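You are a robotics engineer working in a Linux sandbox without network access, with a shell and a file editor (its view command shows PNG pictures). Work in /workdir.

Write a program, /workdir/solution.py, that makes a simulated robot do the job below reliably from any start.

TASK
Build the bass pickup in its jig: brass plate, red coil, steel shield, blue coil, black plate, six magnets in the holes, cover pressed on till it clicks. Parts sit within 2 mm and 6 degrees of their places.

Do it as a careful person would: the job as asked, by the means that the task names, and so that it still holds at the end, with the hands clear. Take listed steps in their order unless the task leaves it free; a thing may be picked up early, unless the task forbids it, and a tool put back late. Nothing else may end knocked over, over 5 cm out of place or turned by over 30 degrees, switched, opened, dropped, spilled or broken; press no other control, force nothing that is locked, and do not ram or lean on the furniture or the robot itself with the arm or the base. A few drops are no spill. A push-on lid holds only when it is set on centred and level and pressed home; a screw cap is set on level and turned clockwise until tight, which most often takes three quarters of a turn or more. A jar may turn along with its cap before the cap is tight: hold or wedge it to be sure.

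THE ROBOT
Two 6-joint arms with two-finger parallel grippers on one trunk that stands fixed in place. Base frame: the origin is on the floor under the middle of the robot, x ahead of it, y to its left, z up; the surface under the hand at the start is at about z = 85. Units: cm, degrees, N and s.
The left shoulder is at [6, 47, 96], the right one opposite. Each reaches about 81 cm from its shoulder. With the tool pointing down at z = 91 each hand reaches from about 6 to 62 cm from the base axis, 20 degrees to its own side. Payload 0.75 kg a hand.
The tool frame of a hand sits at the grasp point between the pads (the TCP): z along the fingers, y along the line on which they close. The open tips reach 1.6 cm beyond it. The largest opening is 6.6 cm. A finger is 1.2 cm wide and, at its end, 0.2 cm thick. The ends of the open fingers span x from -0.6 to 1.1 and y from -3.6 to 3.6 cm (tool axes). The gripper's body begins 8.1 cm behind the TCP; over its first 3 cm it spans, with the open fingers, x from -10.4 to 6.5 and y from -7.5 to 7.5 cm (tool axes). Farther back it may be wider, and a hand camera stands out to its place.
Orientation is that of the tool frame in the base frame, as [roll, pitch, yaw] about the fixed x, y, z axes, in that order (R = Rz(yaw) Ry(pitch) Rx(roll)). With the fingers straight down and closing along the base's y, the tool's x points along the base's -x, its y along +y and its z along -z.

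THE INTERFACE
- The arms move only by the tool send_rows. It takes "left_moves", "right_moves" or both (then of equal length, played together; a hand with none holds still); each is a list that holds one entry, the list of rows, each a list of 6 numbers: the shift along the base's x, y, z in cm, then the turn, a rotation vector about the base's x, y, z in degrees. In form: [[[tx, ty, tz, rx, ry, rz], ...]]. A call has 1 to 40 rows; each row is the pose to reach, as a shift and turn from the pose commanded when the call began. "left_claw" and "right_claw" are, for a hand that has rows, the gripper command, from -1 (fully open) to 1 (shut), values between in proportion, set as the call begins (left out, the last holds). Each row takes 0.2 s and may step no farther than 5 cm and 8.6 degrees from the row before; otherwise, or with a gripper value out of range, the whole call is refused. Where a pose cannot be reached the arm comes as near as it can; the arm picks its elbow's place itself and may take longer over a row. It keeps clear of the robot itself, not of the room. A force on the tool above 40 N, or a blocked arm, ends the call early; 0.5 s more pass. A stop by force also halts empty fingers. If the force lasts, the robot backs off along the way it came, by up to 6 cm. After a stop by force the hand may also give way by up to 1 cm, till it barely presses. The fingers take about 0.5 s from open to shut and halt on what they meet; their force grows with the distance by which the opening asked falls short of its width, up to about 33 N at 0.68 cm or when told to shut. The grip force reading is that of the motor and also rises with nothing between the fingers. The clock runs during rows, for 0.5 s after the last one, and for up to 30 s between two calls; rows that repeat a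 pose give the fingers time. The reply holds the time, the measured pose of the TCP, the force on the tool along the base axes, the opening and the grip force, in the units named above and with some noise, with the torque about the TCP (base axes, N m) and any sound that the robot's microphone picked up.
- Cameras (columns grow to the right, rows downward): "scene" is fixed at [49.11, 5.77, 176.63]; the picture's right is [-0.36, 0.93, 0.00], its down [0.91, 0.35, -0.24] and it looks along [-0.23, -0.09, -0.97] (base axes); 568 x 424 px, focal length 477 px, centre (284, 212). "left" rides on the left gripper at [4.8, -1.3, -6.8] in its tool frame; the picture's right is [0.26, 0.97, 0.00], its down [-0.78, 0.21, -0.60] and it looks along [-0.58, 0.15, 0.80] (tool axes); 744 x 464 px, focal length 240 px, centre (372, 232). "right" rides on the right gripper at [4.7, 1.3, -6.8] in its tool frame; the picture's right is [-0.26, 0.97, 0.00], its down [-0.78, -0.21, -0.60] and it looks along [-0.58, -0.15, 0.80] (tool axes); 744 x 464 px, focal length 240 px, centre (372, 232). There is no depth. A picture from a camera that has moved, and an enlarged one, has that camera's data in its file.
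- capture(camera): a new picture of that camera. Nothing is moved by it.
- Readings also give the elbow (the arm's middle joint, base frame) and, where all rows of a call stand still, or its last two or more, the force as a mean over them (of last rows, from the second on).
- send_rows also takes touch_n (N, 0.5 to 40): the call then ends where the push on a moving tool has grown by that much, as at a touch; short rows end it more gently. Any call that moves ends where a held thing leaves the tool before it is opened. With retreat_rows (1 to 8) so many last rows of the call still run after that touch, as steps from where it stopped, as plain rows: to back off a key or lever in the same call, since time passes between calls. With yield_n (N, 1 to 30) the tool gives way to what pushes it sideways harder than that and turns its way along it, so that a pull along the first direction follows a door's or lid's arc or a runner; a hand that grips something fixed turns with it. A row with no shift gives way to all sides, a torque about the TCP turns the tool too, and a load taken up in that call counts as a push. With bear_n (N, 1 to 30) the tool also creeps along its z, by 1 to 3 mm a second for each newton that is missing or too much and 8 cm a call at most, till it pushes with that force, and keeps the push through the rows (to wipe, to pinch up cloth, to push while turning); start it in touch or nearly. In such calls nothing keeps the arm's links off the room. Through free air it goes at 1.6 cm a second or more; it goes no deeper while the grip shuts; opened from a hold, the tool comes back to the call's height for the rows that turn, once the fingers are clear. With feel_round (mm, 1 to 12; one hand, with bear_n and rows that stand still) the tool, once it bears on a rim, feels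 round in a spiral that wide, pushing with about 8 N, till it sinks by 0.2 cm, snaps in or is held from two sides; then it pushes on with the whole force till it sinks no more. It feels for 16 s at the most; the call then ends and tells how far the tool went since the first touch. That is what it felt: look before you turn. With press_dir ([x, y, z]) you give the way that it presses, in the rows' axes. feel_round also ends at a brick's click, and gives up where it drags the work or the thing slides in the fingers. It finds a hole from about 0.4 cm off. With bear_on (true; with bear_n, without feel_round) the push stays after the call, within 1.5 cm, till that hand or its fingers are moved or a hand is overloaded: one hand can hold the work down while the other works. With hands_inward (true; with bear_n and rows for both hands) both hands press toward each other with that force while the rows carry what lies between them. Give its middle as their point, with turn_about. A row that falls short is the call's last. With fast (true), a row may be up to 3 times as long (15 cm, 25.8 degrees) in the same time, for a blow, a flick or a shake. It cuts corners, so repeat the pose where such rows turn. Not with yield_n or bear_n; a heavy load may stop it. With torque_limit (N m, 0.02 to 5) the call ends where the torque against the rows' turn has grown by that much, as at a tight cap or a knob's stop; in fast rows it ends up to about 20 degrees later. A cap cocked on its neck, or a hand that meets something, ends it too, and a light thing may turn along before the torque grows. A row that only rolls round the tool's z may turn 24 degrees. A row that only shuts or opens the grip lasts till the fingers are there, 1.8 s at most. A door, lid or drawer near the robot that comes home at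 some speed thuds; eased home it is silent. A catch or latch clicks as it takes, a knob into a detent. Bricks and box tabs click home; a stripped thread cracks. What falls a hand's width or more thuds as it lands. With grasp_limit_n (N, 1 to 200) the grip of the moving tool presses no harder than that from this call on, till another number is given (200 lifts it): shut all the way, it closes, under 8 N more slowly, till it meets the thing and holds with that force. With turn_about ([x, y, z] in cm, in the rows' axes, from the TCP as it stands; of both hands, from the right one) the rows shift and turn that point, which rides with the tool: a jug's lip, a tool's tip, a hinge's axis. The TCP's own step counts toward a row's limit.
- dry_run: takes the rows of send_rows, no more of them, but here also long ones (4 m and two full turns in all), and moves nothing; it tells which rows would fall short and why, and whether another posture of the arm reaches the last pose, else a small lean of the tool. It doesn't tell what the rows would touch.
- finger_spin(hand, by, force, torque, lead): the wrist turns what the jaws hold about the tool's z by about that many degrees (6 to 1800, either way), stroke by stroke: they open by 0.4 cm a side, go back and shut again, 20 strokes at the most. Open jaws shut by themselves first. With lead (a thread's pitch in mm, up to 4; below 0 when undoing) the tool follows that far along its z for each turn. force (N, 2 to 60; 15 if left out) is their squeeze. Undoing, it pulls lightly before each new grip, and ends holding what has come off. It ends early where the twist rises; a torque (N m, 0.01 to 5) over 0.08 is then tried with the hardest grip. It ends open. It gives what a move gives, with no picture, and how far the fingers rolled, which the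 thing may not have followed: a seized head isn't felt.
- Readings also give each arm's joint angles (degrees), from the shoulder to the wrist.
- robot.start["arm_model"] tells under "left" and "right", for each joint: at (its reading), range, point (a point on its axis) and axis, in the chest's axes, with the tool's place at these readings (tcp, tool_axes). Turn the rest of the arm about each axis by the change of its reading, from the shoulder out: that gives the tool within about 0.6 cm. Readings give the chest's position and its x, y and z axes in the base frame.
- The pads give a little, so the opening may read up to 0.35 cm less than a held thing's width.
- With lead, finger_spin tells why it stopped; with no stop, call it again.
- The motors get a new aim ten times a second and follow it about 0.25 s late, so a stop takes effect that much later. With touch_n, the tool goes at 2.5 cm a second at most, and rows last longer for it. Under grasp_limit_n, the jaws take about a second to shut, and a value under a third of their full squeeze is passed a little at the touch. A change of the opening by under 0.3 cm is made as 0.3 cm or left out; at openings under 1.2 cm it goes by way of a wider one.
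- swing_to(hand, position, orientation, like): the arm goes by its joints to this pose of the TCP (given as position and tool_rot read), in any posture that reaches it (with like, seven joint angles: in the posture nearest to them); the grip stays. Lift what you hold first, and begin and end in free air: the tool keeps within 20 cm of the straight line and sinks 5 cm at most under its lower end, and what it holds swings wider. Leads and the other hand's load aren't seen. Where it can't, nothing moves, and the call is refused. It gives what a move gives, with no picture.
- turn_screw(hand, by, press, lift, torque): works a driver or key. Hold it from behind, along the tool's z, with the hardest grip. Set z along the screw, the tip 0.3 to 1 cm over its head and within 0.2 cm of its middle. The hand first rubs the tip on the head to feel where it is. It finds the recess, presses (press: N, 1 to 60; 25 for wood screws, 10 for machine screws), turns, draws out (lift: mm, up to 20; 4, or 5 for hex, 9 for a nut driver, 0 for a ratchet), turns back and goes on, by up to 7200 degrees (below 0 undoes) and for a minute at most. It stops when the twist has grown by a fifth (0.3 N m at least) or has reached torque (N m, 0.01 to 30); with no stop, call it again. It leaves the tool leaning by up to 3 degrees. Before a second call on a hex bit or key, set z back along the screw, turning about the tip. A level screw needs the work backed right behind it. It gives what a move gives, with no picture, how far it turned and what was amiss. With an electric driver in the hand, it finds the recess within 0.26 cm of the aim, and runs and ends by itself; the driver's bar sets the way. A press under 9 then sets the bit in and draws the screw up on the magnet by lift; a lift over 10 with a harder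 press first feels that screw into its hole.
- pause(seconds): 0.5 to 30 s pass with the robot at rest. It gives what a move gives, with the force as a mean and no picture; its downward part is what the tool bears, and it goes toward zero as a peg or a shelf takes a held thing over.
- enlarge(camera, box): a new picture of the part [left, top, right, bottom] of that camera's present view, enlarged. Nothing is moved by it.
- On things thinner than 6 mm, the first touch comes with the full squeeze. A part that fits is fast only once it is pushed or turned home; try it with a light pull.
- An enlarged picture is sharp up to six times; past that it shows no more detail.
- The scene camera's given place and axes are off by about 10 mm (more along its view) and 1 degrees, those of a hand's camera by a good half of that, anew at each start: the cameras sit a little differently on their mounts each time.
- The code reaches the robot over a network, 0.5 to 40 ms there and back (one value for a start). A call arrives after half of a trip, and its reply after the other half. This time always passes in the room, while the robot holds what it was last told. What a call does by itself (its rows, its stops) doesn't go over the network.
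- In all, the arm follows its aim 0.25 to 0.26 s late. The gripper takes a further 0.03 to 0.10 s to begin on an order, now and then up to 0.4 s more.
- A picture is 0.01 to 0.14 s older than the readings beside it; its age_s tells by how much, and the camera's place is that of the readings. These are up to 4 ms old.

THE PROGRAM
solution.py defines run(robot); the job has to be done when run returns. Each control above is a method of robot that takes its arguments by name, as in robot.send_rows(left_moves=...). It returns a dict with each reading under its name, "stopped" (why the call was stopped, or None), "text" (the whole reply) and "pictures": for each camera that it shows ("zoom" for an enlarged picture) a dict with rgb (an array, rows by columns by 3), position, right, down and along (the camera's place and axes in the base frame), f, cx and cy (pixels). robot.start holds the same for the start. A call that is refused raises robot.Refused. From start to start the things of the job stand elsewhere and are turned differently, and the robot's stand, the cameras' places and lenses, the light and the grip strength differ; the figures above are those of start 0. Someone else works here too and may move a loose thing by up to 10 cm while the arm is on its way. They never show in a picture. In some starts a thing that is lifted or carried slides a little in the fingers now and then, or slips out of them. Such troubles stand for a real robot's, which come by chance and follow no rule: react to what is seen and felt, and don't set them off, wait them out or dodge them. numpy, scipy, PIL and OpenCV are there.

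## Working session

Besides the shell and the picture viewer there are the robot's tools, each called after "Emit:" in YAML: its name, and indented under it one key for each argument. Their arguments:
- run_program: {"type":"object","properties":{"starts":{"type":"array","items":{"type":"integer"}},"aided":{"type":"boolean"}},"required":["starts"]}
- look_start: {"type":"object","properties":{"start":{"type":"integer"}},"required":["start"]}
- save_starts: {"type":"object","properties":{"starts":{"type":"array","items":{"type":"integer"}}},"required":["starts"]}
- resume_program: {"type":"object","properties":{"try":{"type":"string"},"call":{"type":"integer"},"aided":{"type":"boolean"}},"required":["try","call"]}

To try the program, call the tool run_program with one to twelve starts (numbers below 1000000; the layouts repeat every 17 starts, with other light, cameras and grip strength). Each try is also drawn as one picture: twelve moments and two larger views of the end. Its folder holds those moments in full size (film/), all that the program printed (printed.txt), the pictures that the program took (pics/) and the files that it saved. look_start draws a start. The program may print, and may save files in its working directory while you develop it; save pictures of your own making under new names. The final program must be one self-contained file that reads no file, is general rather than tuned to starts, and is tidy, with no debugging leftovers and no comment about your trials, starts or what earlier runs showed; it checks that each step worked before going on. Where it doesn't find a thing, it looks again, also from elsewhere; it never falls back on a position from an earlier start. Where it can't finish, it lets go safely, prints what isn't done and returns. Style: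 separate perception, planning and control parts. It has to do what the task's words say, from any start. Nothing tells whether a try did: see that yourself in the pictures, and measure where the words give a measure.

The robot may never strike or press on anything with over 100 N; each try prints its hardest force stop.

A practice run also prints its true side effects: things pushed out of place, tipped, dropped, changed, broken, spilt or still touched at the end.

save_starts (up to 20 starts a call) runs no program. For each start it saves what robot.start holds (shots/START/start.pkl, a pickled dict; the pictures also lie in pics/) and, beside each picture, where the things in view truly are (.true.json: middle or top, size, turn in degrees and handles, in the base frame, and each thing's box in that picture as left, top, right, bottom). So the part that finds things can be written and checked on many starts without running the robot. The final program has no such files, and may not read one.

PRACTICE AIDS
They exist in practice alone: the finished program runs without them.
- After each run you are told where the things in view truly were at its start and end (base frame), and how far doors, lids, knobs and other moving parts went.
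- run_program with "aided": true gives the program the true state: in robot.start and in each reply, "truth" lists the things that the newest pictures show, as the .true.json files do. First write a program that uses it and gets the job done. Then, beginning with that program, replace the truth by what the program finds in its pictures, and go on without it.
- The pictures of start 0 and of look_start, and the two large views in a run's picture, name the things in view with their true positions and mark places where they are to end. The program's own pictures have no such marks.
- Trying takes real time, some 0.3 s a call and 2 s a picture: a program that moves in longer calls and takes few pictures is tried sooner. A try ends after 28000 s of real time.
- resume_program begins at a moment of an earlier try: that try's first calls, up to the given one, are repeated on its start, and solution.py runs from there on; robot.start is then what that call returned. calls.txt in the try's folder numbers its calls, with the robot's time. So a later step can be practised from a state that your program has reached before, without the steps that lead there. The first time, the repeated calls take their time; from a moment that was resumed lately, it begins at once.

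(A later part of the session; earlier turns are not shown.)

Emit:
run_program:
  starts: [27,36,37,38,40,41,43,45]

```text
start 27: the program ran to its end; ended at 976 s after 733 calls; force stops 0; side effects: none; picture: runs/018_start27/film.png
truly, at the start (base frame, cm): brass plate middle [53.0, -1.3, 87.7], turned -3.0 degrees; red coil middle [52.4, -14.1, 86.8], turned -3.0 degrees; steel shield middle [52.1, -20.3, 86.4], turned -3.0 degrees; blue coil middle [53.3, 5.1, 86.8], turned -3.0 degrees; black plate middle [52.7, -7.9, 86.4], turned -3.0 degrees; pole magnet middle [37.2, -16.0, 86.9], turned -96.0 degrees; pole magnet middle [36.8, -20.0, 86.9], turned -96.0 degrees; pole magnet middle [36.3, -24.0, 86.9], turned -96.0 degrees; pole magnet middle [41.0, -16.5, 86.9], turned -96.0 degrees; pole magnet middle [40.5, -20.4, 86.9], turned -96.0 degrees; pole magnet middle [40.1, -24.4, 86.9], turned -96.0 degrees; pickup cover middle [53.6, 11.7, 87.6], turned -3.0 degrees; magnet rack middle [38.7, -20.2, 85.7], turned -96.0 degrees; pickup parts rack middle [52.8, -4.5, 85.6], turned -93.0 degrees; felt buffing block middle [68.0, -18.0, 86.5], turned -78.0 degrees; wax tin lid middle [70.0, -28.0, 87.9], turned -90.0 degrees
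truly, at the end (base frame, cm): brass plate middle [39.6, -1.0, 87.8], turned 90.0 degrees; black plate middle [39.6, -0.9, 89.2], turned 90.0 degrees; pole magnet middle [39.6, 3.3, 88.3], turned -84.0 degrees; pole magnet middle [39.6, -0.1, 88.3], turned -83.0 degrees; pole magnet middle [39.7, -3.5, 88.3], turned -81.0 degrees; pole magnet middle [39.6, 1.6, 88.3], turned -82.0 degrees; pole magnet middle [39.6, -1.8, 88.3], turned -78.0 degrees; pole magnet middle [39.6, -5.2, 88.3], turned -78.0 degrees; pickup cover middle [39.6, -1.0, 88.3], turned -90.0 degrees; magnet rack middle [38.6, -20.3, 85.7], turned -96.0 degrees
c143 Trying again, as the brass plate does not go into its place.
c164 Trying again, as the fingers do not get down beside the brass plate.
c285 Trying again, as the brass plate does not go into its place.
c460 Trying again, as the fingers do not get down beside the black plate.
c469 Trying again, as the black plate is not where it was.
c730 The pickup is built.
 bra:wxwxwxwxwxwx bra:wxwxwxwxwxwx bra:o red:o ste:xo blu:xo bla:o mag:o mag:o mag:o mag:o mag:o mag:o cov:o

start 36: the program ran to its end; ended at 506 s after 395 calls; force stops 0; side effects: none; picture: runs/018_start36/film.png
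truly, at the start (base frame, cm): brass plate middle [41.7, 6.0, 87.7], turned 0.0 degrees; red coil middle [41.7, -6.8, 86.8], turned 0.0 degrees; steel shield middle [41.8, -13.0, 86.4], turned 0.0 degrees; blue coil middle [41.6, 12.4, 86.8], turned 0.0 degrees; black plate middle [41.7, -0.6, 86.4], turned 0.0 degrees; pole magnet middle [26.6, -9.2, 86.9], turned -93.0 degrees; pole magnet middle [26.4, -13.2, 86.9], turned -93.0 degrees; pole magnet middle [26.2, -17.2, 86.9], turned -93.0 degrees; pole magnet middle [30.4, -9.4, 86.9], turned -93.0 degrees; pole magnet middle [30.2, -13.4, 86.9], turned -93.0 degrees; pole magnet middle [30.0, -17.4, 86.9], turned -93.0 degrees; pickup cover middle [41.6, 19.0, 87.6], turned 0.0 degrees; magnet rack middle [28.3, -13.3, 85.7], turned -93.0 degrees; pickup parts rack middle [41.7, 2.8, 85.6], turned -90.0 degrees; felt buffing block middle [58.0, -13.0, 86.5], turned -78.0 degrees; sanding block middle [58.0, -1.0, 86.5], turned -10.0 degrees
truly, at the end (base frame, cm): brass plate middle [29.6, 4.0, 87.8], turned -90.0 degrees; black plate middle [29.6, 4.0, 89.2], turned 90.0 degrees; pole magnet middle [29.7, 8.2, 88.3], turned -77.0 degrees; pole magnet middle [29.6, 4.8, 88.3], turned -85.0 degrees; pole magnet middle [29.6, -0.3, 88.3], turned -81.0 degrees; pole magnet middle [29.7, 6.5, 88.3], turned -87.0 degrees; pole magnet middle [29.6, 3.1, 88.3], turned -81.0 degrees; pole magnet middle [29.7, 1.4, 88.3], turned -75.0 degrees; pickup cover middle [29.6, 4.0, 88.3], turned -90.0 degrees; magnet rack middle [28.1, -13.6, 85.7], turned -92.0 degrees; wax tin lid middle [60.0, -23.0, 87.9], turned -90.0 degrees; wax tin middle [60.0, -23.0, 86.4], turned -90.0 degrees
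c392 The pickup is built.
 bra:o red:o ste:xo blu:o bla:o mag:o mag:o mag:o mag:o mag:o mag:o cov:xo

start 37: the program ran to its end; ended at 724 s after 527 calls; force stops 0; side effects: none; picture: runs/018_start37/film.png
truly, at the start (base frame, cm): brass plate middle [47.4, 5.8, 87.7], turned 1.0 degrees; red coil middle [47.6, -7.0, 86.8], turned 1.0 degrees; steel shield middle [47.7, -13.2, 86.4], turned 1.0 degrees; blue coil middle [47.4, 12.2, 86.8], turned 1.0 degrees; black plate middle [47.5, -0.8, 86.4], turned 1.0 degrees; pole magnet middle [32.2, -9.9, 86.9], turned -81.0 degrees; pole magnet middle [32.8, -13.8, 86.9], turned -81.0 degrees; pole magnet middle [33.4, -17.8, 86.9], turned -81.0 degrees; pole magnet middle [36.0, -9.3, 86.9], turned -81.0 degrees; pole magnet middle [36.6, -13.3, 86.9], turned -81.0 degrees; pole magnet middle [37.2, -17.2, 86.9], turned -81.0 degrees; pickup cover middle [47.3, 18.8, 87.6], turned 1.0 degrees; magnet rack middle [34.7, -13.6, 85.7], turned -81.0 degrees; pickup parts rack middle [47.5, 2.6, 85.6], turned -89.0 degrees; sanding block middle [63.0, 4.0, 86.5], turned -10.0 degrees; felt buffing block middle [63.0, -8.0, 86.5], turned -78.0 degrees
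truly, at the end (base frame, cm): black plate middle [34.6, 9.0, 89.2], turned 90.0 degrees; pole magnet middle [34.7, 11.5, 88.3], turned -67.0 degrees; pole magnet middle [34.6, 8.1, 88.3], turned -67.0 degrees; pole magnet middle [34.6, 4.7, 88.3], turned -76.0 degrees; pole magnet middle [34.6, 13.2, 88.3], turned -69.0 degrees; pole magnet middle [34.6, 9.8, 88.3], turned -74.0 degrees; pole magnet middle [34.6, 6.4, 88.3], turned -67.0 degrees; pickup cover middle [34.6, 9.0, 88.3], turned -90.0 degrees; magnet rack middle [34.6, -13.7, 85.7], turned -82.0 degrees
c25 Trying again, as the brass plate is not where it was.
c524 The pickup is built.
 bra:wxo red:o ste:o blu:o bla:o mag:o mag:xxo mag:xxo!! mag:o!! mag:o mag:xo!! cov:o

start 38: the program ran to its end; ended at 1003 s after 809 calls; force stops 0; side effects: none; picture: runs/018_start38/film.png
truly, at the start (base frame, cm): brass plate middle [47.5, 6.2, 87.7], turned -2.0 degrees; red coil middle [47.0, -6.5, 86.8], turned -2.0 degrees; steel shield middle [46.8, -12.7, 86.4], turned -2.0 degrees; blue coil middle [47.7, 12.6, 86.8], turned -2.0 degrees; black plate middle [47.2, -0.3, 86.4], turned -2.0 degrees; pole magnet middle [31.4, -19.5, 86.9], turned -94.0 degrees; pole magnet middle [31.2, -23.5, 86.9], turned -94.0 degrees; pole magnet middle [30.9, -27.5, 86.9], turned -94.0 degrees; pole magnet middle [35.2, -19.7, 86.9], turned -94.0 degrees; pole magnet middle [35.0, -23.7, 86.9], turned -94.0 degrees; pole magnet middle [34.7, -27.7, 86.9], turned -94.0 degrees; pickup cover middle [48.0, 19.2, 87.6], turned -2.0 degrees; magnet rack middle [33.1, -23.6, 85.7], turned -94.0 degrees; pickup parts rack middle [47.4, 3.1, 85.6], turned -92.0 degrees; felt buffing block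 middle [63.0, -18.0, 86.5], turned -78.0 degrees; sanding block middle [63.0, -6.0, 86.5], turned -10.0 degrees
truly, at the end (base frame, cm): brass plate middle [34.6, -1.0, 87.8], turned -90.0 degrees; black plate middle [34.6, -0.9, 89.2], turned -90.0 degrees; pole magnet middle [34.6, 3.3, 88.3], turned -79.0 degrees; pole magnet middle [34.6, -0.1, 88.3], turned -76.0 degrees; pole magnet middle [34.6, -3.5, 88.3], turned -77.0 degrees; pole magnet middle [34.6, 1.6, 88.3], turned -74.0 degrees; pole magnet middle [34.6, -1.8, 88.3], turned -76.0 degrees; pole magnet middle [34.6, -5.2, 88.3], turned -70.0 degrees; pickup cover middle [34.6, -1.0, 88.3], turned -90.0 degrees; magnet rack middle [32.9, -23.7, 85.7], turned -93.0 degrees; wax tin lid middle [65.0, -28.0, 87.9], turned -90.0 degrees
c157 Trying again, as the brass plate does not go into its place.
c386 Trying again, as the blue coil does not go into its place.
c444 Trying again, as the black plate is not where it was.
c545 Trying again, as the black plate does not go into its place.
c806 The pickup is built.
 bra:wxwxwxwxwxwx bra:o red:o!! ste:xxxo blu:xxxxxx blu:o bla:xxxxxx bla:o mag:o mag:o mag:o mag:o mag:o mag:o cov:o

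start 40: the program ran to its end; ended at 876 s after 690 calls; force stops 0; side effects: none; picture: runs/018_start40/film.png
truly, at the start (base frame, cm): brass plate middle [47.4, 0.6, 87.7], turned -1.0 degrees; red coil middle [47.1, -12.2, 86.8], turned -1.0 degrees; steel shield middle [47.0, -18.4, 86.4], turned -1.0 degrees; blue coil middle [47.5, 7.0, 86.8], turned -1.0 degrees; black plate middle [47.2, -6.0, 86.4], turned -1.0 degrees; pole magnet middle [33.1, -14.3, 86.9], turned -97.0 degrees; pole magnet middle [32.6, -18.2, 86.9], turned -97.0 degrees; pole magnet middle [32.1, -22.2, 86.9], turned -97.0 degrees; pole magnet middle [36.9, -14.7, 86.9], turned -97.0 degrees; pole magnet middle [36.4, -18.7, 86.9], turned -97.0 degrees; pole magnet middle [35.9, -22.7, 86.9], turned -97.0 degrees; pickup cover middle [47.6, 13.6, 87.6], turned -1.0 degrees; magnet rack middle [34.5, -18.5, 85.7], turned -97.0 degrees; wax tin lid middle [65.0, -28.0, 87.9], turned -90.0 degrees; pickup parts rack middle [47.3, -2.6, 85.6], turned -91.0 degrees; wax tin middle [65.0, -28.0, 86.4], turned -90.0 degrees
truly, at the end (base frame, cm): brass plate middle [34.6, -1.0, 87.8], turned -90.0 degrees; black plate middle [34.6, -0.9, 89.2], turned 90.0 degrees; pole magnet middle [34.6, 3.3, 88.3], turned -83.0 degrees; pole magnet middle [34.6, -0.1, 88.3], turned -84.0 degrees; pole magnet middle [34.6, -3.5, 88.3], turned -83.0 degrees; pole magnet middle [34.6, 1.6, 88.3], turned -81.0 degrees; pole magnet middle [34.6, -1.8, 88.3], turned -79.0 degrees; pole magnet middle [34.6, -5.2, 88.3], turned -80.0 degrees; pickup cover middle [34.6, -1.0, 88.3], turned -90.0 degrees; magnet rack middle [34.1, -18.9, 85.7], turned -96.0 degrees; wax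 tin lid middle [65.0, -28.0, 87.9], turned -90.0 degrees
c143 Trying again, as the brass plate does not go into its place.
c324 Trying again, as the steel shield does not go into its place.
c397 Trying again, as the left hand was stopped: stopped in row 6 (left hand): the held thing left the tool; the commanded pose is now the measured one.
c687 The pickup is built.
 bra:wxwxwxwxwxwx bra:o red:xo ste:xxxxxx ste:xxo blu: blu:o bla:o mag:o mag:o mag:o mag:o mag:o mag:o cov:o

start 41: the program ran to its end; ended at 635 s after 474 calls; force stops 0; side effects: none; picture: runs/018_start41/film.png
truly, at the start (base frame, cm): brass plate middle [42.8, 16.9, 87.7], turned 2.0 degrees; red coil middle [43.2, 4.1, 86.8], turned 2.0 degrees; steel shield middle [43.5, -2.1, 86.4], turned 2.0 degrees; blue coil middle [42.6, 23.3, 86.8], turned 2.0 degrees; black plate middle [43.0, 10.3, 86.4], turned 2.0 degrees; pole magnet middle [27.4, -8.0, 86.9], turned -89.0 degrees; pole magnet middle [27.5, -12.0, 86.9], turned -89.0 degrees; pole magnet middle [27.5, -16.0, 86.9], turned -89.0 degrees; pole magnet middle [31.2, -7.9, 86.9], turned -89.0 degrees; pole magnet middle [31.3, -11.9, 86.9], turned -89.0 degrees; pole magnet middle [31.3, -15.9, 86.9], turned -89.0 degrees; pickup cover middle [42.4, 29.9, 87.6], turned 2.0 degrees; magnet rack middle [29.4, -12.0, 85.7], turned -89.0 degrees; pickup parts rack middle [42.9, 13.7, 85.6], turned -88.0 degrees; felt buffing block middle [58.0, -8.0, 86.5], turned -78.0 degrees; sanding block middle [58.0, 4.0, 86.5], turned -10.0 degrees
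truly, at the end (base frame, cm): brass plate middle [29.6, 9.0, 87.8], turned -90.0 degrees; red coil middle [29.6, 9.0, 87.4], turned -90.0 degrees; steel shield middle [29.5, 10.2, 88.0], turned 91.0 degrees; blue coil middle [29.6, 8.9, 88.6], turned -90.0 degrees; black plate middle [29.6, 9.0, 89.2], turned -90.0 degrees; pole magnet middle [27.4, -8.0, 86.9], turned -89.0 degrees; pole magnet middle [27.5, -12.0, 86.9], turned -89.0 degrees; pole magnet middle [27.5, -16.0, 86.9], turned -89.0 degrees; pole magnet middle [29.6, 13.2, 89.5], turned -75.0 degrees; pole magnet middle [31.3, -11.9, 86.9], turned -89.0 degrees; pole magnet middle [31.3, -15.9, 86.9], turned -89.0 degrees; pickup cover middle [42.4, 29.9, 87.6], turned 2.0 degrees; magnet rack middle [29.4, -12.0, 85.7], turned -89.0 degrees; pickup parts rack middle [42.9, 13.7, 85.6], turned -88.0 degrees; wax tin lid middle [60.0, -18.0, 87.9], turned -90.0 degrees
c148 Trying again, as the brass plate does not go into its place.
c252 Trying again, as the fingers do not get down beside the steel shield.
c378 Trying again, as the magnet did not settle in its place.
c390 Trying again, as the fingers do not get down beside the magnet.
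c404 Trying again, as the fingers do not get down beside the magnet.
c417 Trying again, as the fingers do not get down beside the magnet.
c430 Trying again, as the fingers do not get down beside the magnet.
c443 Trying again, as the fingers do not get down beside the magnet.
c456 Trying again, as the fingers do not get down beside the magnet.
c471 Trying again, as the fingers missed the magnet.
c471 Giving up, as 8 attempts at one step failed. Not done: magnet, magnet, magnet, magnet, magnet, magnet, cover, pressing the cover home.
 bra:wxwxwxwxwxwx bra:o red:xo ste:o blu:o bla:o mag:o!!!

start 43: the program ran to its end; ended at 338 s after 191 calls; force stops 0; side effects: none; picture: runs/018_start43/film.png
truly, at the start (base frame, cm): brass plate middle [47.8, 8.0, 87.7], turned -1.0 degrees; red coil middle [47.6, -4.8, 86.8], turned -1.0 degrees; steel shield middle [47.5, -11.0, 86.4], turned -1.0 degrees; blue coil middle [47.9, 14.4, 86.8], turned -1.0 degrees; black plate middle [47.7, 1.4, 86.4], turned -1.0 degrees; pole magnet middle [32.2, -6.1, 86.9], turned -91.0 degrees; pole magnet middle [32.1, -10.1, 86.9], turned -91.0 degrees; pole magnet middle [32.0, -14.1, 86.9], turned -91.0 degrees; pole magnet middle [36.0, -6.2, 86.9], turned -91.0 degrees; pole magnet middle [35.9, -10.2, 86.9], turned -91.0 degrees; pole magnet middle [35.8, -14.2, 86.9], turned -91.0 degrees; pickup cover middle [48.0, 21.0, 87.6], turned -1.0 degrees; magnet rack middle [34.0, -10.2, 85.7], turned -91.0 degrees; pickup parts rack middle [47.7, 4.8, 85.6], turned -91.0 degrees; sanding block middle [63.0, 4.0, 86.5], turned -10.0 degrees; felt buffing block middle [63.0, -8.0, 86.5], turned -78.0 degrees
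truly, at the end (base frame, cm): brass plate middle [34.1, 8.3, 88.2], turned -90.0 degrees; red coil middle [39.5, 8.5, 85.5], turned 89.0 degrees; steel shield middle [47.5, -11.0, 86.4], turned -1.0 degrees; blue coil middle [47.9, 14.4, 86.8], turned -1.0 degrees; black plate middle [47.7, 1.4, 86.4], turned -1.0 degrees; pole magnet middle [32.2, -6.1, 86.9], turned -91.0 degrees; pole magnet middle [32.1, -10.1, 86.9], turned -91.0 degrees; pole magnet middle [32.0, -14.1, 86.9], turned -91.0 degrees; pole magnet middle [36.0, -6.2, 86.9], turned -91.0 degrees; pole magnet middle [35.9, -10.2, 86.9], turned -91.0 degrees; pole magnet middle [35.8, -14.2, 86.9], turned -91.0 degrees; pickup cover middle [48.0, 21.0, 87.6], turned -1.0 degrees; magnet rack middle [34.0, -10.2, 85.7], turned -91.0 degrees
c93 Trying again, as the red coil did not settle in its place.
c124 Trying again, as the red coil is not where it was.
c143 Trying again, as the fingers do not get down beside the red coil.
c152 Trying again, as the fingers do not get down beside the red coil.
c161 Trying again, as the fingers do not get down beside the red coil.
c170 Trying again, as the fingers do not get down beside the red coil.
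c179 Trying again, as the fingers do not get down beside the red coil.
c188 Trying again, as the fingers do not get down beside the red coil.
c188 Giving up, as 8 attempts at one step failed. Not done: red coil, steel shield, blue coil, black plate, magnet, magnet, magnet, magnet, magnet, magnet, cover, pressing the cover home.
 bra:o red:o!!! red:o!!

start 45: the program ran to its end; ended at 1194 s after 965 calls; force stops 0; side effects: pu blue on the floor; pu top on the floor; pu pole0 on the floor; pu pole3 on the floor; picture: runs/018_start45/film.png
truly, at the start (base frame, cm): brass plate middle [42.2, 9.7, 87.7], turned 2.0 degrees; red coil middle [42.6, -3.1, 86.8], turned 2.0 degrees; steel shield middle [42.8, -9.3, 86.4], turned 2.0 degrees; blue coil middle [42.0, 16.1, 86.8], turned 2.0 degrees; black plate middle [42.4, 3.1, 86.4], turned 2.0 degrees; pole magnet middle [26.6, -4.5, 86.9], turned -87.0 degrees; pole magnet middle [26.8, -8.5, 86.9], turned -87.0 degrees; pole magnet middle [27.1, -12.5, 86.9], turned -87.0 degrees; pole magnet middle [30.4, -4.3, 86.9], turned -87.0 degrees; pole magnet middle [30.6, -8.3, 86.9], turned -87.0 degrees; pole magnet middle [30.8, -12.3, 86.9], turned -87.0 degrees; pickup cover middle [41.8, 22.7, 87.6], turned 2.0 degrees; magnet rack middle [28.7, -8.4, 85.7], turned -87.0 degrees; pickup parts rack middle [42.3, 6.5, 85.6], turned -88.0 degrees; sanding block middle [58.0, 4.0, 86.5], turned -10.0 degrees; felt buffing block middle [58.0, -8.0, 86.5], turned -78.0 degrees
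truly, at the end (base frame, cm): brass plate middle [28.5, 7.8, 88.1], turned -101.0 degrees; red coil middle [28.5, 7.8, 87.6], turned 79.0 degrees; steel shield middle [28.5, 7.8, 88.2], turned 79.0 degrees; black plate middle [21.9, 12.4, 3.8], turned 30.0 degrees; pole magnet middle [24.4, 14.5, 85.5], turned -172.0 degrees; pole magnet middle [26.2, -13.2, 86.9], turned -47.0 degrees; pole magnet middle [28.4, 21.8, 0.5], turned -153.0 degrees; pole magnet middle [30.5, -8.3, 86.9], turned -87.0 degrees; pickup cover middle [41.8, 22.7, 87.6], turned 2.0 degrees; magnet rack middle [28.6, -8.4, 85.7], turned -87.0 degrees; wax tin lid middle [60.0, -18.0, 87.9], turned -90.0 degrees; wax tin middle [60.0, -18.0, 86.4], turned -90.0 degrees
c217 Trying again, as the blue coil does not go into its place.
c309 Trying again, as the blue coil does not go into its place.
c426 Trying again, as the blue coil does not go into its place.
c521 Trying again, as the blue coil does not go into its place.
c627 Trying again, as the blue coil does not go into its place.
c805 Trying again, as the magnet did not settle in its place.
c843 Trying again, as the magnet is not where it was.
c847 Trying again, as the magnet is not where it was.
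c877 Trying again, as the magnet is not where it was.
c911 Trying again, as the magnet is not where it was.
c927 Trying again, as the magnet and its place cannot be made out.
c940 Trying again, as the magnet is not where it was.
c964 Trying again, as no magnet is left in the rack.
c964 Giving up, as 8 attempts at one step failed. Not done: magnet, magnet, magnet, magnet, magnet, cover, pressing the cover home.
 bra:o red:xo ste:o! blu:xxxxxx blu:xxxxxx blu:xxxxxx blu:xxxxxx blu:xxxxxx blu:xxo bla:o mag:o! mag:o!!! mag:o!!! mag:o!! mag:o!! mag:
```

```bash
cd /workdir && ls runs | tail -20 && wc -l src/*.py && cat src/h_hand.py
```

```text
012_start0
013_start0
014_start0
015_start0
016_start18
016_start27
016_start5
016_start8
017_start14
017_start18
017_start27
017_start8
018_start27
018_start36
018_start37
018_start38
018_start40
018_start41
018_start43
018_start45
   83 src/a_geo.py
  162 src/b_shapes.py
  305 src/c_vision.py
  126 src/d_scene.py
  104 src/e_eye.py
   96 src/e_stock.py
  107 src/f_plan.py
  245 src/g_arm.py
  193 src/h_hand.py
  173 src/i_job.py
 1594 total


# ======================================================================================
# Control, part 2: a hand that takes things and sets them down, guided by its camera.
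# ======================================================================================

CRUISE = BENCH + 7.5  # nothing on the way reaches up to this height


class Hand:
    def __init__(self, robot, side, stock):
        self.arm = Arm(robot, side)
        self.eye = Eye(robot, self.arm)
        self.stock = stock
        self.outward = 1 if side == 'left' else -1
        self.origin = None  # where the held thing was taken from

    @property
    def holding(self):
        held = self.eye.held
        return held is not None and abs(self.arm.opening - held.shape.size[1] + 0.1) < 0.35

    @property
    def held_frame(self):
        return self.arm.tool @ self.eye.held.frame

    def parking(self, out=42):
        return pointing_down([27, self.outward * out, BENCH + 21])

    def look(self, *focus):
        if self.eye.held and not self.holding:
            raise Trouble(f'the {self.eye.held.name} slipped out')
        return self.eye.look(self.stock.things, focus)

    def calibrate(self):
        """Go aside, noting on the way how the camera sees the fingers."""
        views = [self.eye.view]
        for outs in ((24, 33, 42), (20, 30, 42)):
            for out in outs:
                self.arm.move(self.parking(out))
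                views.append(self.eye.capture())
            if self.eye.find_mount(views):
                return
        raise Trouble(f'the {self.arm.side} camera does not show its fingers')

    def travel(self, goal, opening=None):
        """Go up, across and down; a wide turn leads through the heading away from the shoulder."""
        start = self.arm.tool
        below = self.eye.held.frame[:3, 3] if self.eye.held else TIP
        over = [raised(frame, max(0.0, CRUISE - apply(frame, below)[2])) for frame in (start, goal)]
        change = difference(over[1], over[0])
        if norm(change[3:]) > 120:
            yaw = outward_yaw(spun(start, 180), self.arm.shoulder, True)
            over.insert(1, moved(over[0], np.r_[change[:3] / 2, 0, 0, -yaw]))
        self.arm.move(*over, goal, opening=opening)

    def rise(self, height):
        self.arm.slide(TIP, apply(self.arm.drawn_in(raised(self.arm.tool, height)), TIP), pace=0.75)

    def settle(self, local, goal, leeway, depth_leeway, turn_leeway=np.inf, tries=4):
        """Steer a frame that rides on the tool to the goal, by the readings."""
        arm = self.arm
        for _ in range(tries):
            error = difference(goal, arm.tool @ local)
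            askew = norm(error[3:] * [0.4, 0.4, 1]) > turn_leeway
            if arm.blocked or norm(error[:2]) < leeway and abs(error[2]) < depth_leeway and not askew:
                return
            target = raised(goal, -error[2]) if 0 < error[2] < depth_leeway else goal
            if askew:
                arm.move(target @ inverse(local), pace=1.0)
            else:
                arm.slide(local[:3, 3], target[:3, 3])

    def sink(self, local, goal, stride=0.4):
        """Lower a frame that rides on the tool to the goal in short steps, unless it is blocked."""
        arm, point = self.arm, local[:3, 3]
        for _ in range(16):
            error = goal[:3, 3] - apply(arm.tool, point)
            if arm.blocked or error[2] > -0.04:
                return
            arm.slide(point, apply(arm.tool, point) + np.r_[0.5 * error[:2], max(error[2], -stride) - 0.02])

    def confirm(self, thing):
        """Make sure that the thing is where it is thought to be."""
        self.look(thing)
        if thing.support < 0.6:
            self.eye.look_closer(thing, thing.frame, self.stock.things)
        if not thing.shown:
            raise Missing(thing)

    def take(self, thing, grip):
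        arm, local = self.arm, inverse(grip.hold)
        thing.frame = spun(thing.frame, grip.take_yaw)
        clear = max(0.4, thing.shape.blocks[0][1][2] - apply(grip.hold, TIP)[2])
        self.travel(raised(thing.frame @ grip.hold, clear + 5.0), opening=FULL_OPENING)
        self.confirm(thing)
        arm.move(raised(thing.frame @ grip.hold, clear + 1.8), opening=thing.shape.size[1] + 1.6)
        self.settle(local, raised(thing.frame, clear + 0.7), 0.25, 0.4, 1.0)
        self.confirm(thing)
        self.settle(local, raised(thing.frame, clear), 0.15, 0.3, tries=2)
        self.sink(local, raised(thing.frame, 0.3), stride=0.8)
        self.sink(local, thing.frame, stride=0.2)
        if difference(thing.frame, arm.tool @ local)[2] < -0.35:
            raise Trouble(f'the fingers do not get down beside the {thing.name}')
        arm.grip(0, rows=4)
        self.eye.held = Thing(thing.name, inverse(arm.tool) @ thing.frame, GRASPED)
        if not self.holding:
            self.eye.held = None
            arm.grip(thing.shape.size[1] + 1.6)
            raise Trouble(f'the fingers missed the {thing.name}')
        self.origin = thing.frame
        self.stock.remove(thing)
        self.stock.stir()
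        self.rise(3.0)

    def wiggle(self, seat):
        """Rub the held thing to and fro over its seat, so that it drops in."""
        sways = [(0.55, 0), (-0.55, 0), (0, 0.45), (0, -0.45), (0.3, 0.3), (-0.3, -0.3), (0, 0)]
        self.arm.nudge([seat[:3, :2] @ sway for sway in sways for _ in range(2)])

    def enter(self, seat_of, handling, offset):
        """Line the held thing up and lower it a little way in; gives how high its ends still are."""
        held = self.eye.held
        self.settle(held.frame, raised(seat_of(), handling.entry + 1.0), 0.25, 0.4, 0.35)
        self.settle(held.frame, raised(seat_of(), handling.entry + 0.45), 0.15, 0.25, tries=2)
        if not self.look() or not held.shown:
            raise Trouble(f'the {held.name} and its place cannot be made out')
        seat = seat_of() @ pose(offset)
        self.settle(held.frame, raised(seat, handling.entry + 0.15), handling.leeway, 0.09, tries=7)
        begun = raised(seat, max(handling.release, handling.entry - 0.6))
        self.sink(held.frame, begun, stride=0.3)
        self.look()
        if held.name == 'brass plate' and end_heights(self.held_frame, held.shape, begun).max() > 0.2:
            self.wiggle(seat)
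            self.sink(held.frame, begun)
            self.look()
        return end_heights(self.held_frame, held.shape, begun)

    def insert(self, seat_of, handling):
        """Bring the held thing down into its seat, trying a little to the side where it catches."""
        held, offset = self.eye.held, np.zeros(3)
        self.travel(raised(seat_of(), handling.entry + 3.0) @ inverse(held.frame))
        for attempt in range(6):
            self.look()
            heights = self.enter(seat_of, handling, offset)
            if heights.max() < 0.25:
                self.sink(held.frame, raised(seat_of(), handling.release))
                return
            self.rise(1.8)
            offset = 0.06 * attempt ** 0.3 * turn([0, 0, 100 * (attempt - 1)]) @ [np.sign(heights[1] - heights[0]), 0, 0]
        raise Trouble(f'the {held.name} does not go into its place')

    def release(self):
        """Open the fingers a little; gives the thing, where it was let go."""
        thing = Thing(self.eye.held.name, self.held_frame, RELEASED)
        self.eye.held = None
        self.stock.add(thing)
        self.arm.grip(thing.shape.size[1] + 0.7)
        return thing

    def put_back(self):
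        """Set the held thing down where it was taken from."""
        held = self.eye.held
        self.travel(raised(self.origin, 3.0) @ inverse(held.frame))
        self.look()
        self.settle(held.frame, raised(self.origin, 1.2), 0.05, 0.2, 1.0, tries=7)
        self.sink(held.frame, raised(self.origin, 0.05))
        self.release()

    def withdraw(self):
        self.rise(2.5)
        self.arm.move(raised(self.arm.tool, 2.0), opening=FULL_OPENING)

    def clear(self):
        """Get the hand empty and up from the work."""
        if self.holding:
            self.put_back()
        self.eye.held = None
        if self.arm.opening < FULL_OPENING - 0.5:
            self.withdraw()

    def press(self, spot, opening, forces):
        """Press down at a tool pose, ever harder; tells whether something was heard to snap home."""
        self.travel(raised(spot, 3.0), opening=opening)
        self.look()
        self.settle(np.eye(4), raised(spot, 0.7), 0.1, 0.25, 1.5)
        snapped = False
        for force in forces:
            if not snapped:
                self.arm.nudge([np.zeros(3)] * 10, bear_n=force, press_dir=[0, 0, -1])
                snapped = any(sound in self.arm.reply['text'] for sound in ('snap', 'click'))
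        self.arm.move(raised(self.arm.tool, 5.0))
        return snapped
```

```bash
cd /workdir && cat src/i_job.py
```

```text
# ======================================================================================
# The job.
# ======================================================================================

LAYERS = ('brass plate', 'red coil', 'steel shield', 'blue coil', 'black plate')
ATTEMPTS = 8


class Job:
    def __init__(self, robot):
        self.robot = robot
        self.stock = Stock()
        self.hands = {side: Hand(robot, side, self.stock) for side in ('left', 'right')}
        self.hand = None      # the one that is over the bench
        self.overhead = None  # the scene camera's corrected pose
        self.to_do = [*LAYERS, *['magnet'] * len(HOLES), 'cover', 'pressing the cover home']

    @property
    def shoulders(self):
        return {side: hand.arm.shoulder for side, hand in self.hands.items()}

    def use(self, side):
        """Leave the room over the bench to this hand, or to none."""
        if self.hand not in (None, self.hands.get(side)):
            self.hand.travel(self.hand.parking(), opening=FULL_OPENING)
        self.hand = self.hands.get(side)
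        return self.hand

    def survey(self):
        """Find what is missing with the scene camera, then check it all and search on with the hands' cameras."""
        stock, sights, searched = self.stock, [], 0
        self.use(None)
        scene = View(self.robot.capture(camera='scene')['pictures']['scene'])
        stock.proven = {thing for thing in stock.things if not thing.loose}
        stock.guess_missing(scene, self.overhead if stock.built else scene.camera)
        if not stock.built:
            self.overhead = stock.gauge(scene)
        for count, (side, vantage) in enumerate(plan_vantages(stock.named.values()), 1):
            hand = self.use(side)
            hand.travel(vantage)
            if hand.look():
                sights.append((hand.eye.view, hand.eye.camera))
                stock.review(*sights[-1])
            if count >= 4:
                stock.prove_missing(sights[searched:])
                searched = len(sights)
                if not stock.unproven:
                    break
        stock.conclude(sights)

    def seat(self, name, along=0.0):
        """Where a part belongs, lined up with the last layer that was built in."""
        jig = self.stock.named['jig']
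        top = ([jig] + self.stock.built[:len(LAYERS)])[-1]
        yaw = yaw_of(jig.frame) + wrap(yaw_of(top.frame) - yaw_of(jig.frame), 180)
        return flat_pose([*top.frame[:2, 3], BENCH + JIG_TOP + HANDLING[name].level], yaw) @ pose([along, 0, 0])

    def locate(self, name):
        """The loose part of that name; the steel shield is known only beside the black plate."""
        stock = self.stock
        needed = {'magnet': ['magnet rack'], 'steel shield': GREYS}.get(name, [name])
        if not set(stock.named) >= {'jig', *needed} or name == 'magnet' and not stock.magnets:
            self.survey()
        for other in ('jig', *needed):
            if other not in stock.named:
                raise Trouble(f'the {other} is not to be found')
        if name != 'magnet':
            return stock.named[name]
        if not stock.magnets:
            raise Trouble('no magnet is left in the rack')
        return max(stock.magnets, key=lambda magnet: magnet.frame[1, 3])

    def inspect(self, thing, seat):
        """Look at a thing that should now lie in its seat; tells whether it does."""
        eye, handling = self.hand.eye, HANDLING[thing.name]
        thing.frame, thing.doubt = seat, RELEASED
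        self.hand.look(thing)
        if thing.support < 0.7:
            eye.look_closer(thing, raised(seat, handling.entry / 2), self.stock.things)
        heights = end_heights(thing.frame, thing.shape, seat)
        if heights.mean() < -0.25 if thing.name == 'magnet' else likeness(eye.view, eye.camera, thing) < 0.3:
            thing.support = 0.0  # these were the edges of what lies below
        if not thing.shown or norm(difference(thing.frame, seat)[:2]) > 0.25 or heights.max() > handling.proud:
            return False
        others = [other for other in self.stock.things if other is not thing]
        thing.frame = place_thing(eye.view, eye.camera, Thing(thing.name, seat, ROUGH / 6), others).frame
        return True

    def press(self, thing, forces):
        magnet = thing.name == 'magnet'
        grip = plan_grip([thing.frame], [(0, 0, thing.shape.blocks[0][1][2])], self.shoulders, magnet)
        opening = 0.0 if magnet else thing.shape.size[1] - 1.1
        return self.use(grip.side).press(spun(thing.frame, grip.take_yaw) @ grip.hold, opening, forces)

    def transfer(self, thing, along):
        grip = plan_transfer(thing, self.seat(thing.name, along), self.shoulders)
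        hand = self.use(grip.side)

        def seat_of():
            return spun(self.seat(thing.name, along), grip.seat_yaw)

        hand.take(thing, grip)
        try:
            hand.insert(seat_of, HANDLING[thing.name])
        except Trouble:
            if hand.holding or not covers(self.stock.named['jig'], hand.held_frame[:3, 3]):
                raise
        thing = hand.release()
        seated = self.inspect(thing, seat_of())
        hand.withdraw()
        seated = seated or self.inspect(thing, seat_of())
        if not seated and thing.shown and thing.name != 'brass plate':
            self.press(thing, [6])
            seated = self.inspect(thing, seat_of())
        if not thing.shown:
            raise Missing(thing)
        if not seated:
            raise Trouble(f'the {thing.name} did not settle in its place')
        self.stock.build_in(thing)

    def install(self, name, along):
        self.transfer(self.locate(name), along)

    def close_cover(self):
        cover = self.stock.built[-1]
        if not self.press(cover, [16, 24, 30]):
            raise Trouble('the cover did not click')

    def persist(self, step, *arguments):
        """Carry out the next step, making a fresh start whenever it goes wrong."""
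        for _ in range(ATTEMPTS):
            try:
                if self.hand:
                    self.hand.clear()
                step(*arguments)
                self.to_do.pop(0)
                return
            except Trouble as trouble:
                print(f'Trying again, as {trouble}.')
                if isinstance(trouble, Missing):
                    self.stock.lose(trouble.thing)
        raise Trouble(f'{ATTEMPTS} attempts at one step failed')

    def build(self):
        for hand in self.hands.values():
            hand.calibrate()
        for name in LAYERS:
            self.persist(self.install, name, 0.0)
        for along in sorted(HOLES, key=lambda along: -self.seat('magnet', along)[1, 3]):
            self.persist(self.install, 'magnet', along)
        self.persist(self.install, 'cover', 0.0)
        self.persist(self.close_cover)

    def stand_back(self):
        for _ in range(3):
            try:
                if self.hand:
                    self.hand.clear()
                self.use(None)
            except Trouble as trouble:
                print(f'The hand is not clear yet, as {trouble}.')


def run(robot):
    job = Job(robot)
    try:
        job.build()
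        print('The pickup is built.')
    except Trouble as trouble:
        print(f"Giving up, as {trouble}. Not done: {', '.join(job.to_do)}.")
    job.stand_back()
```

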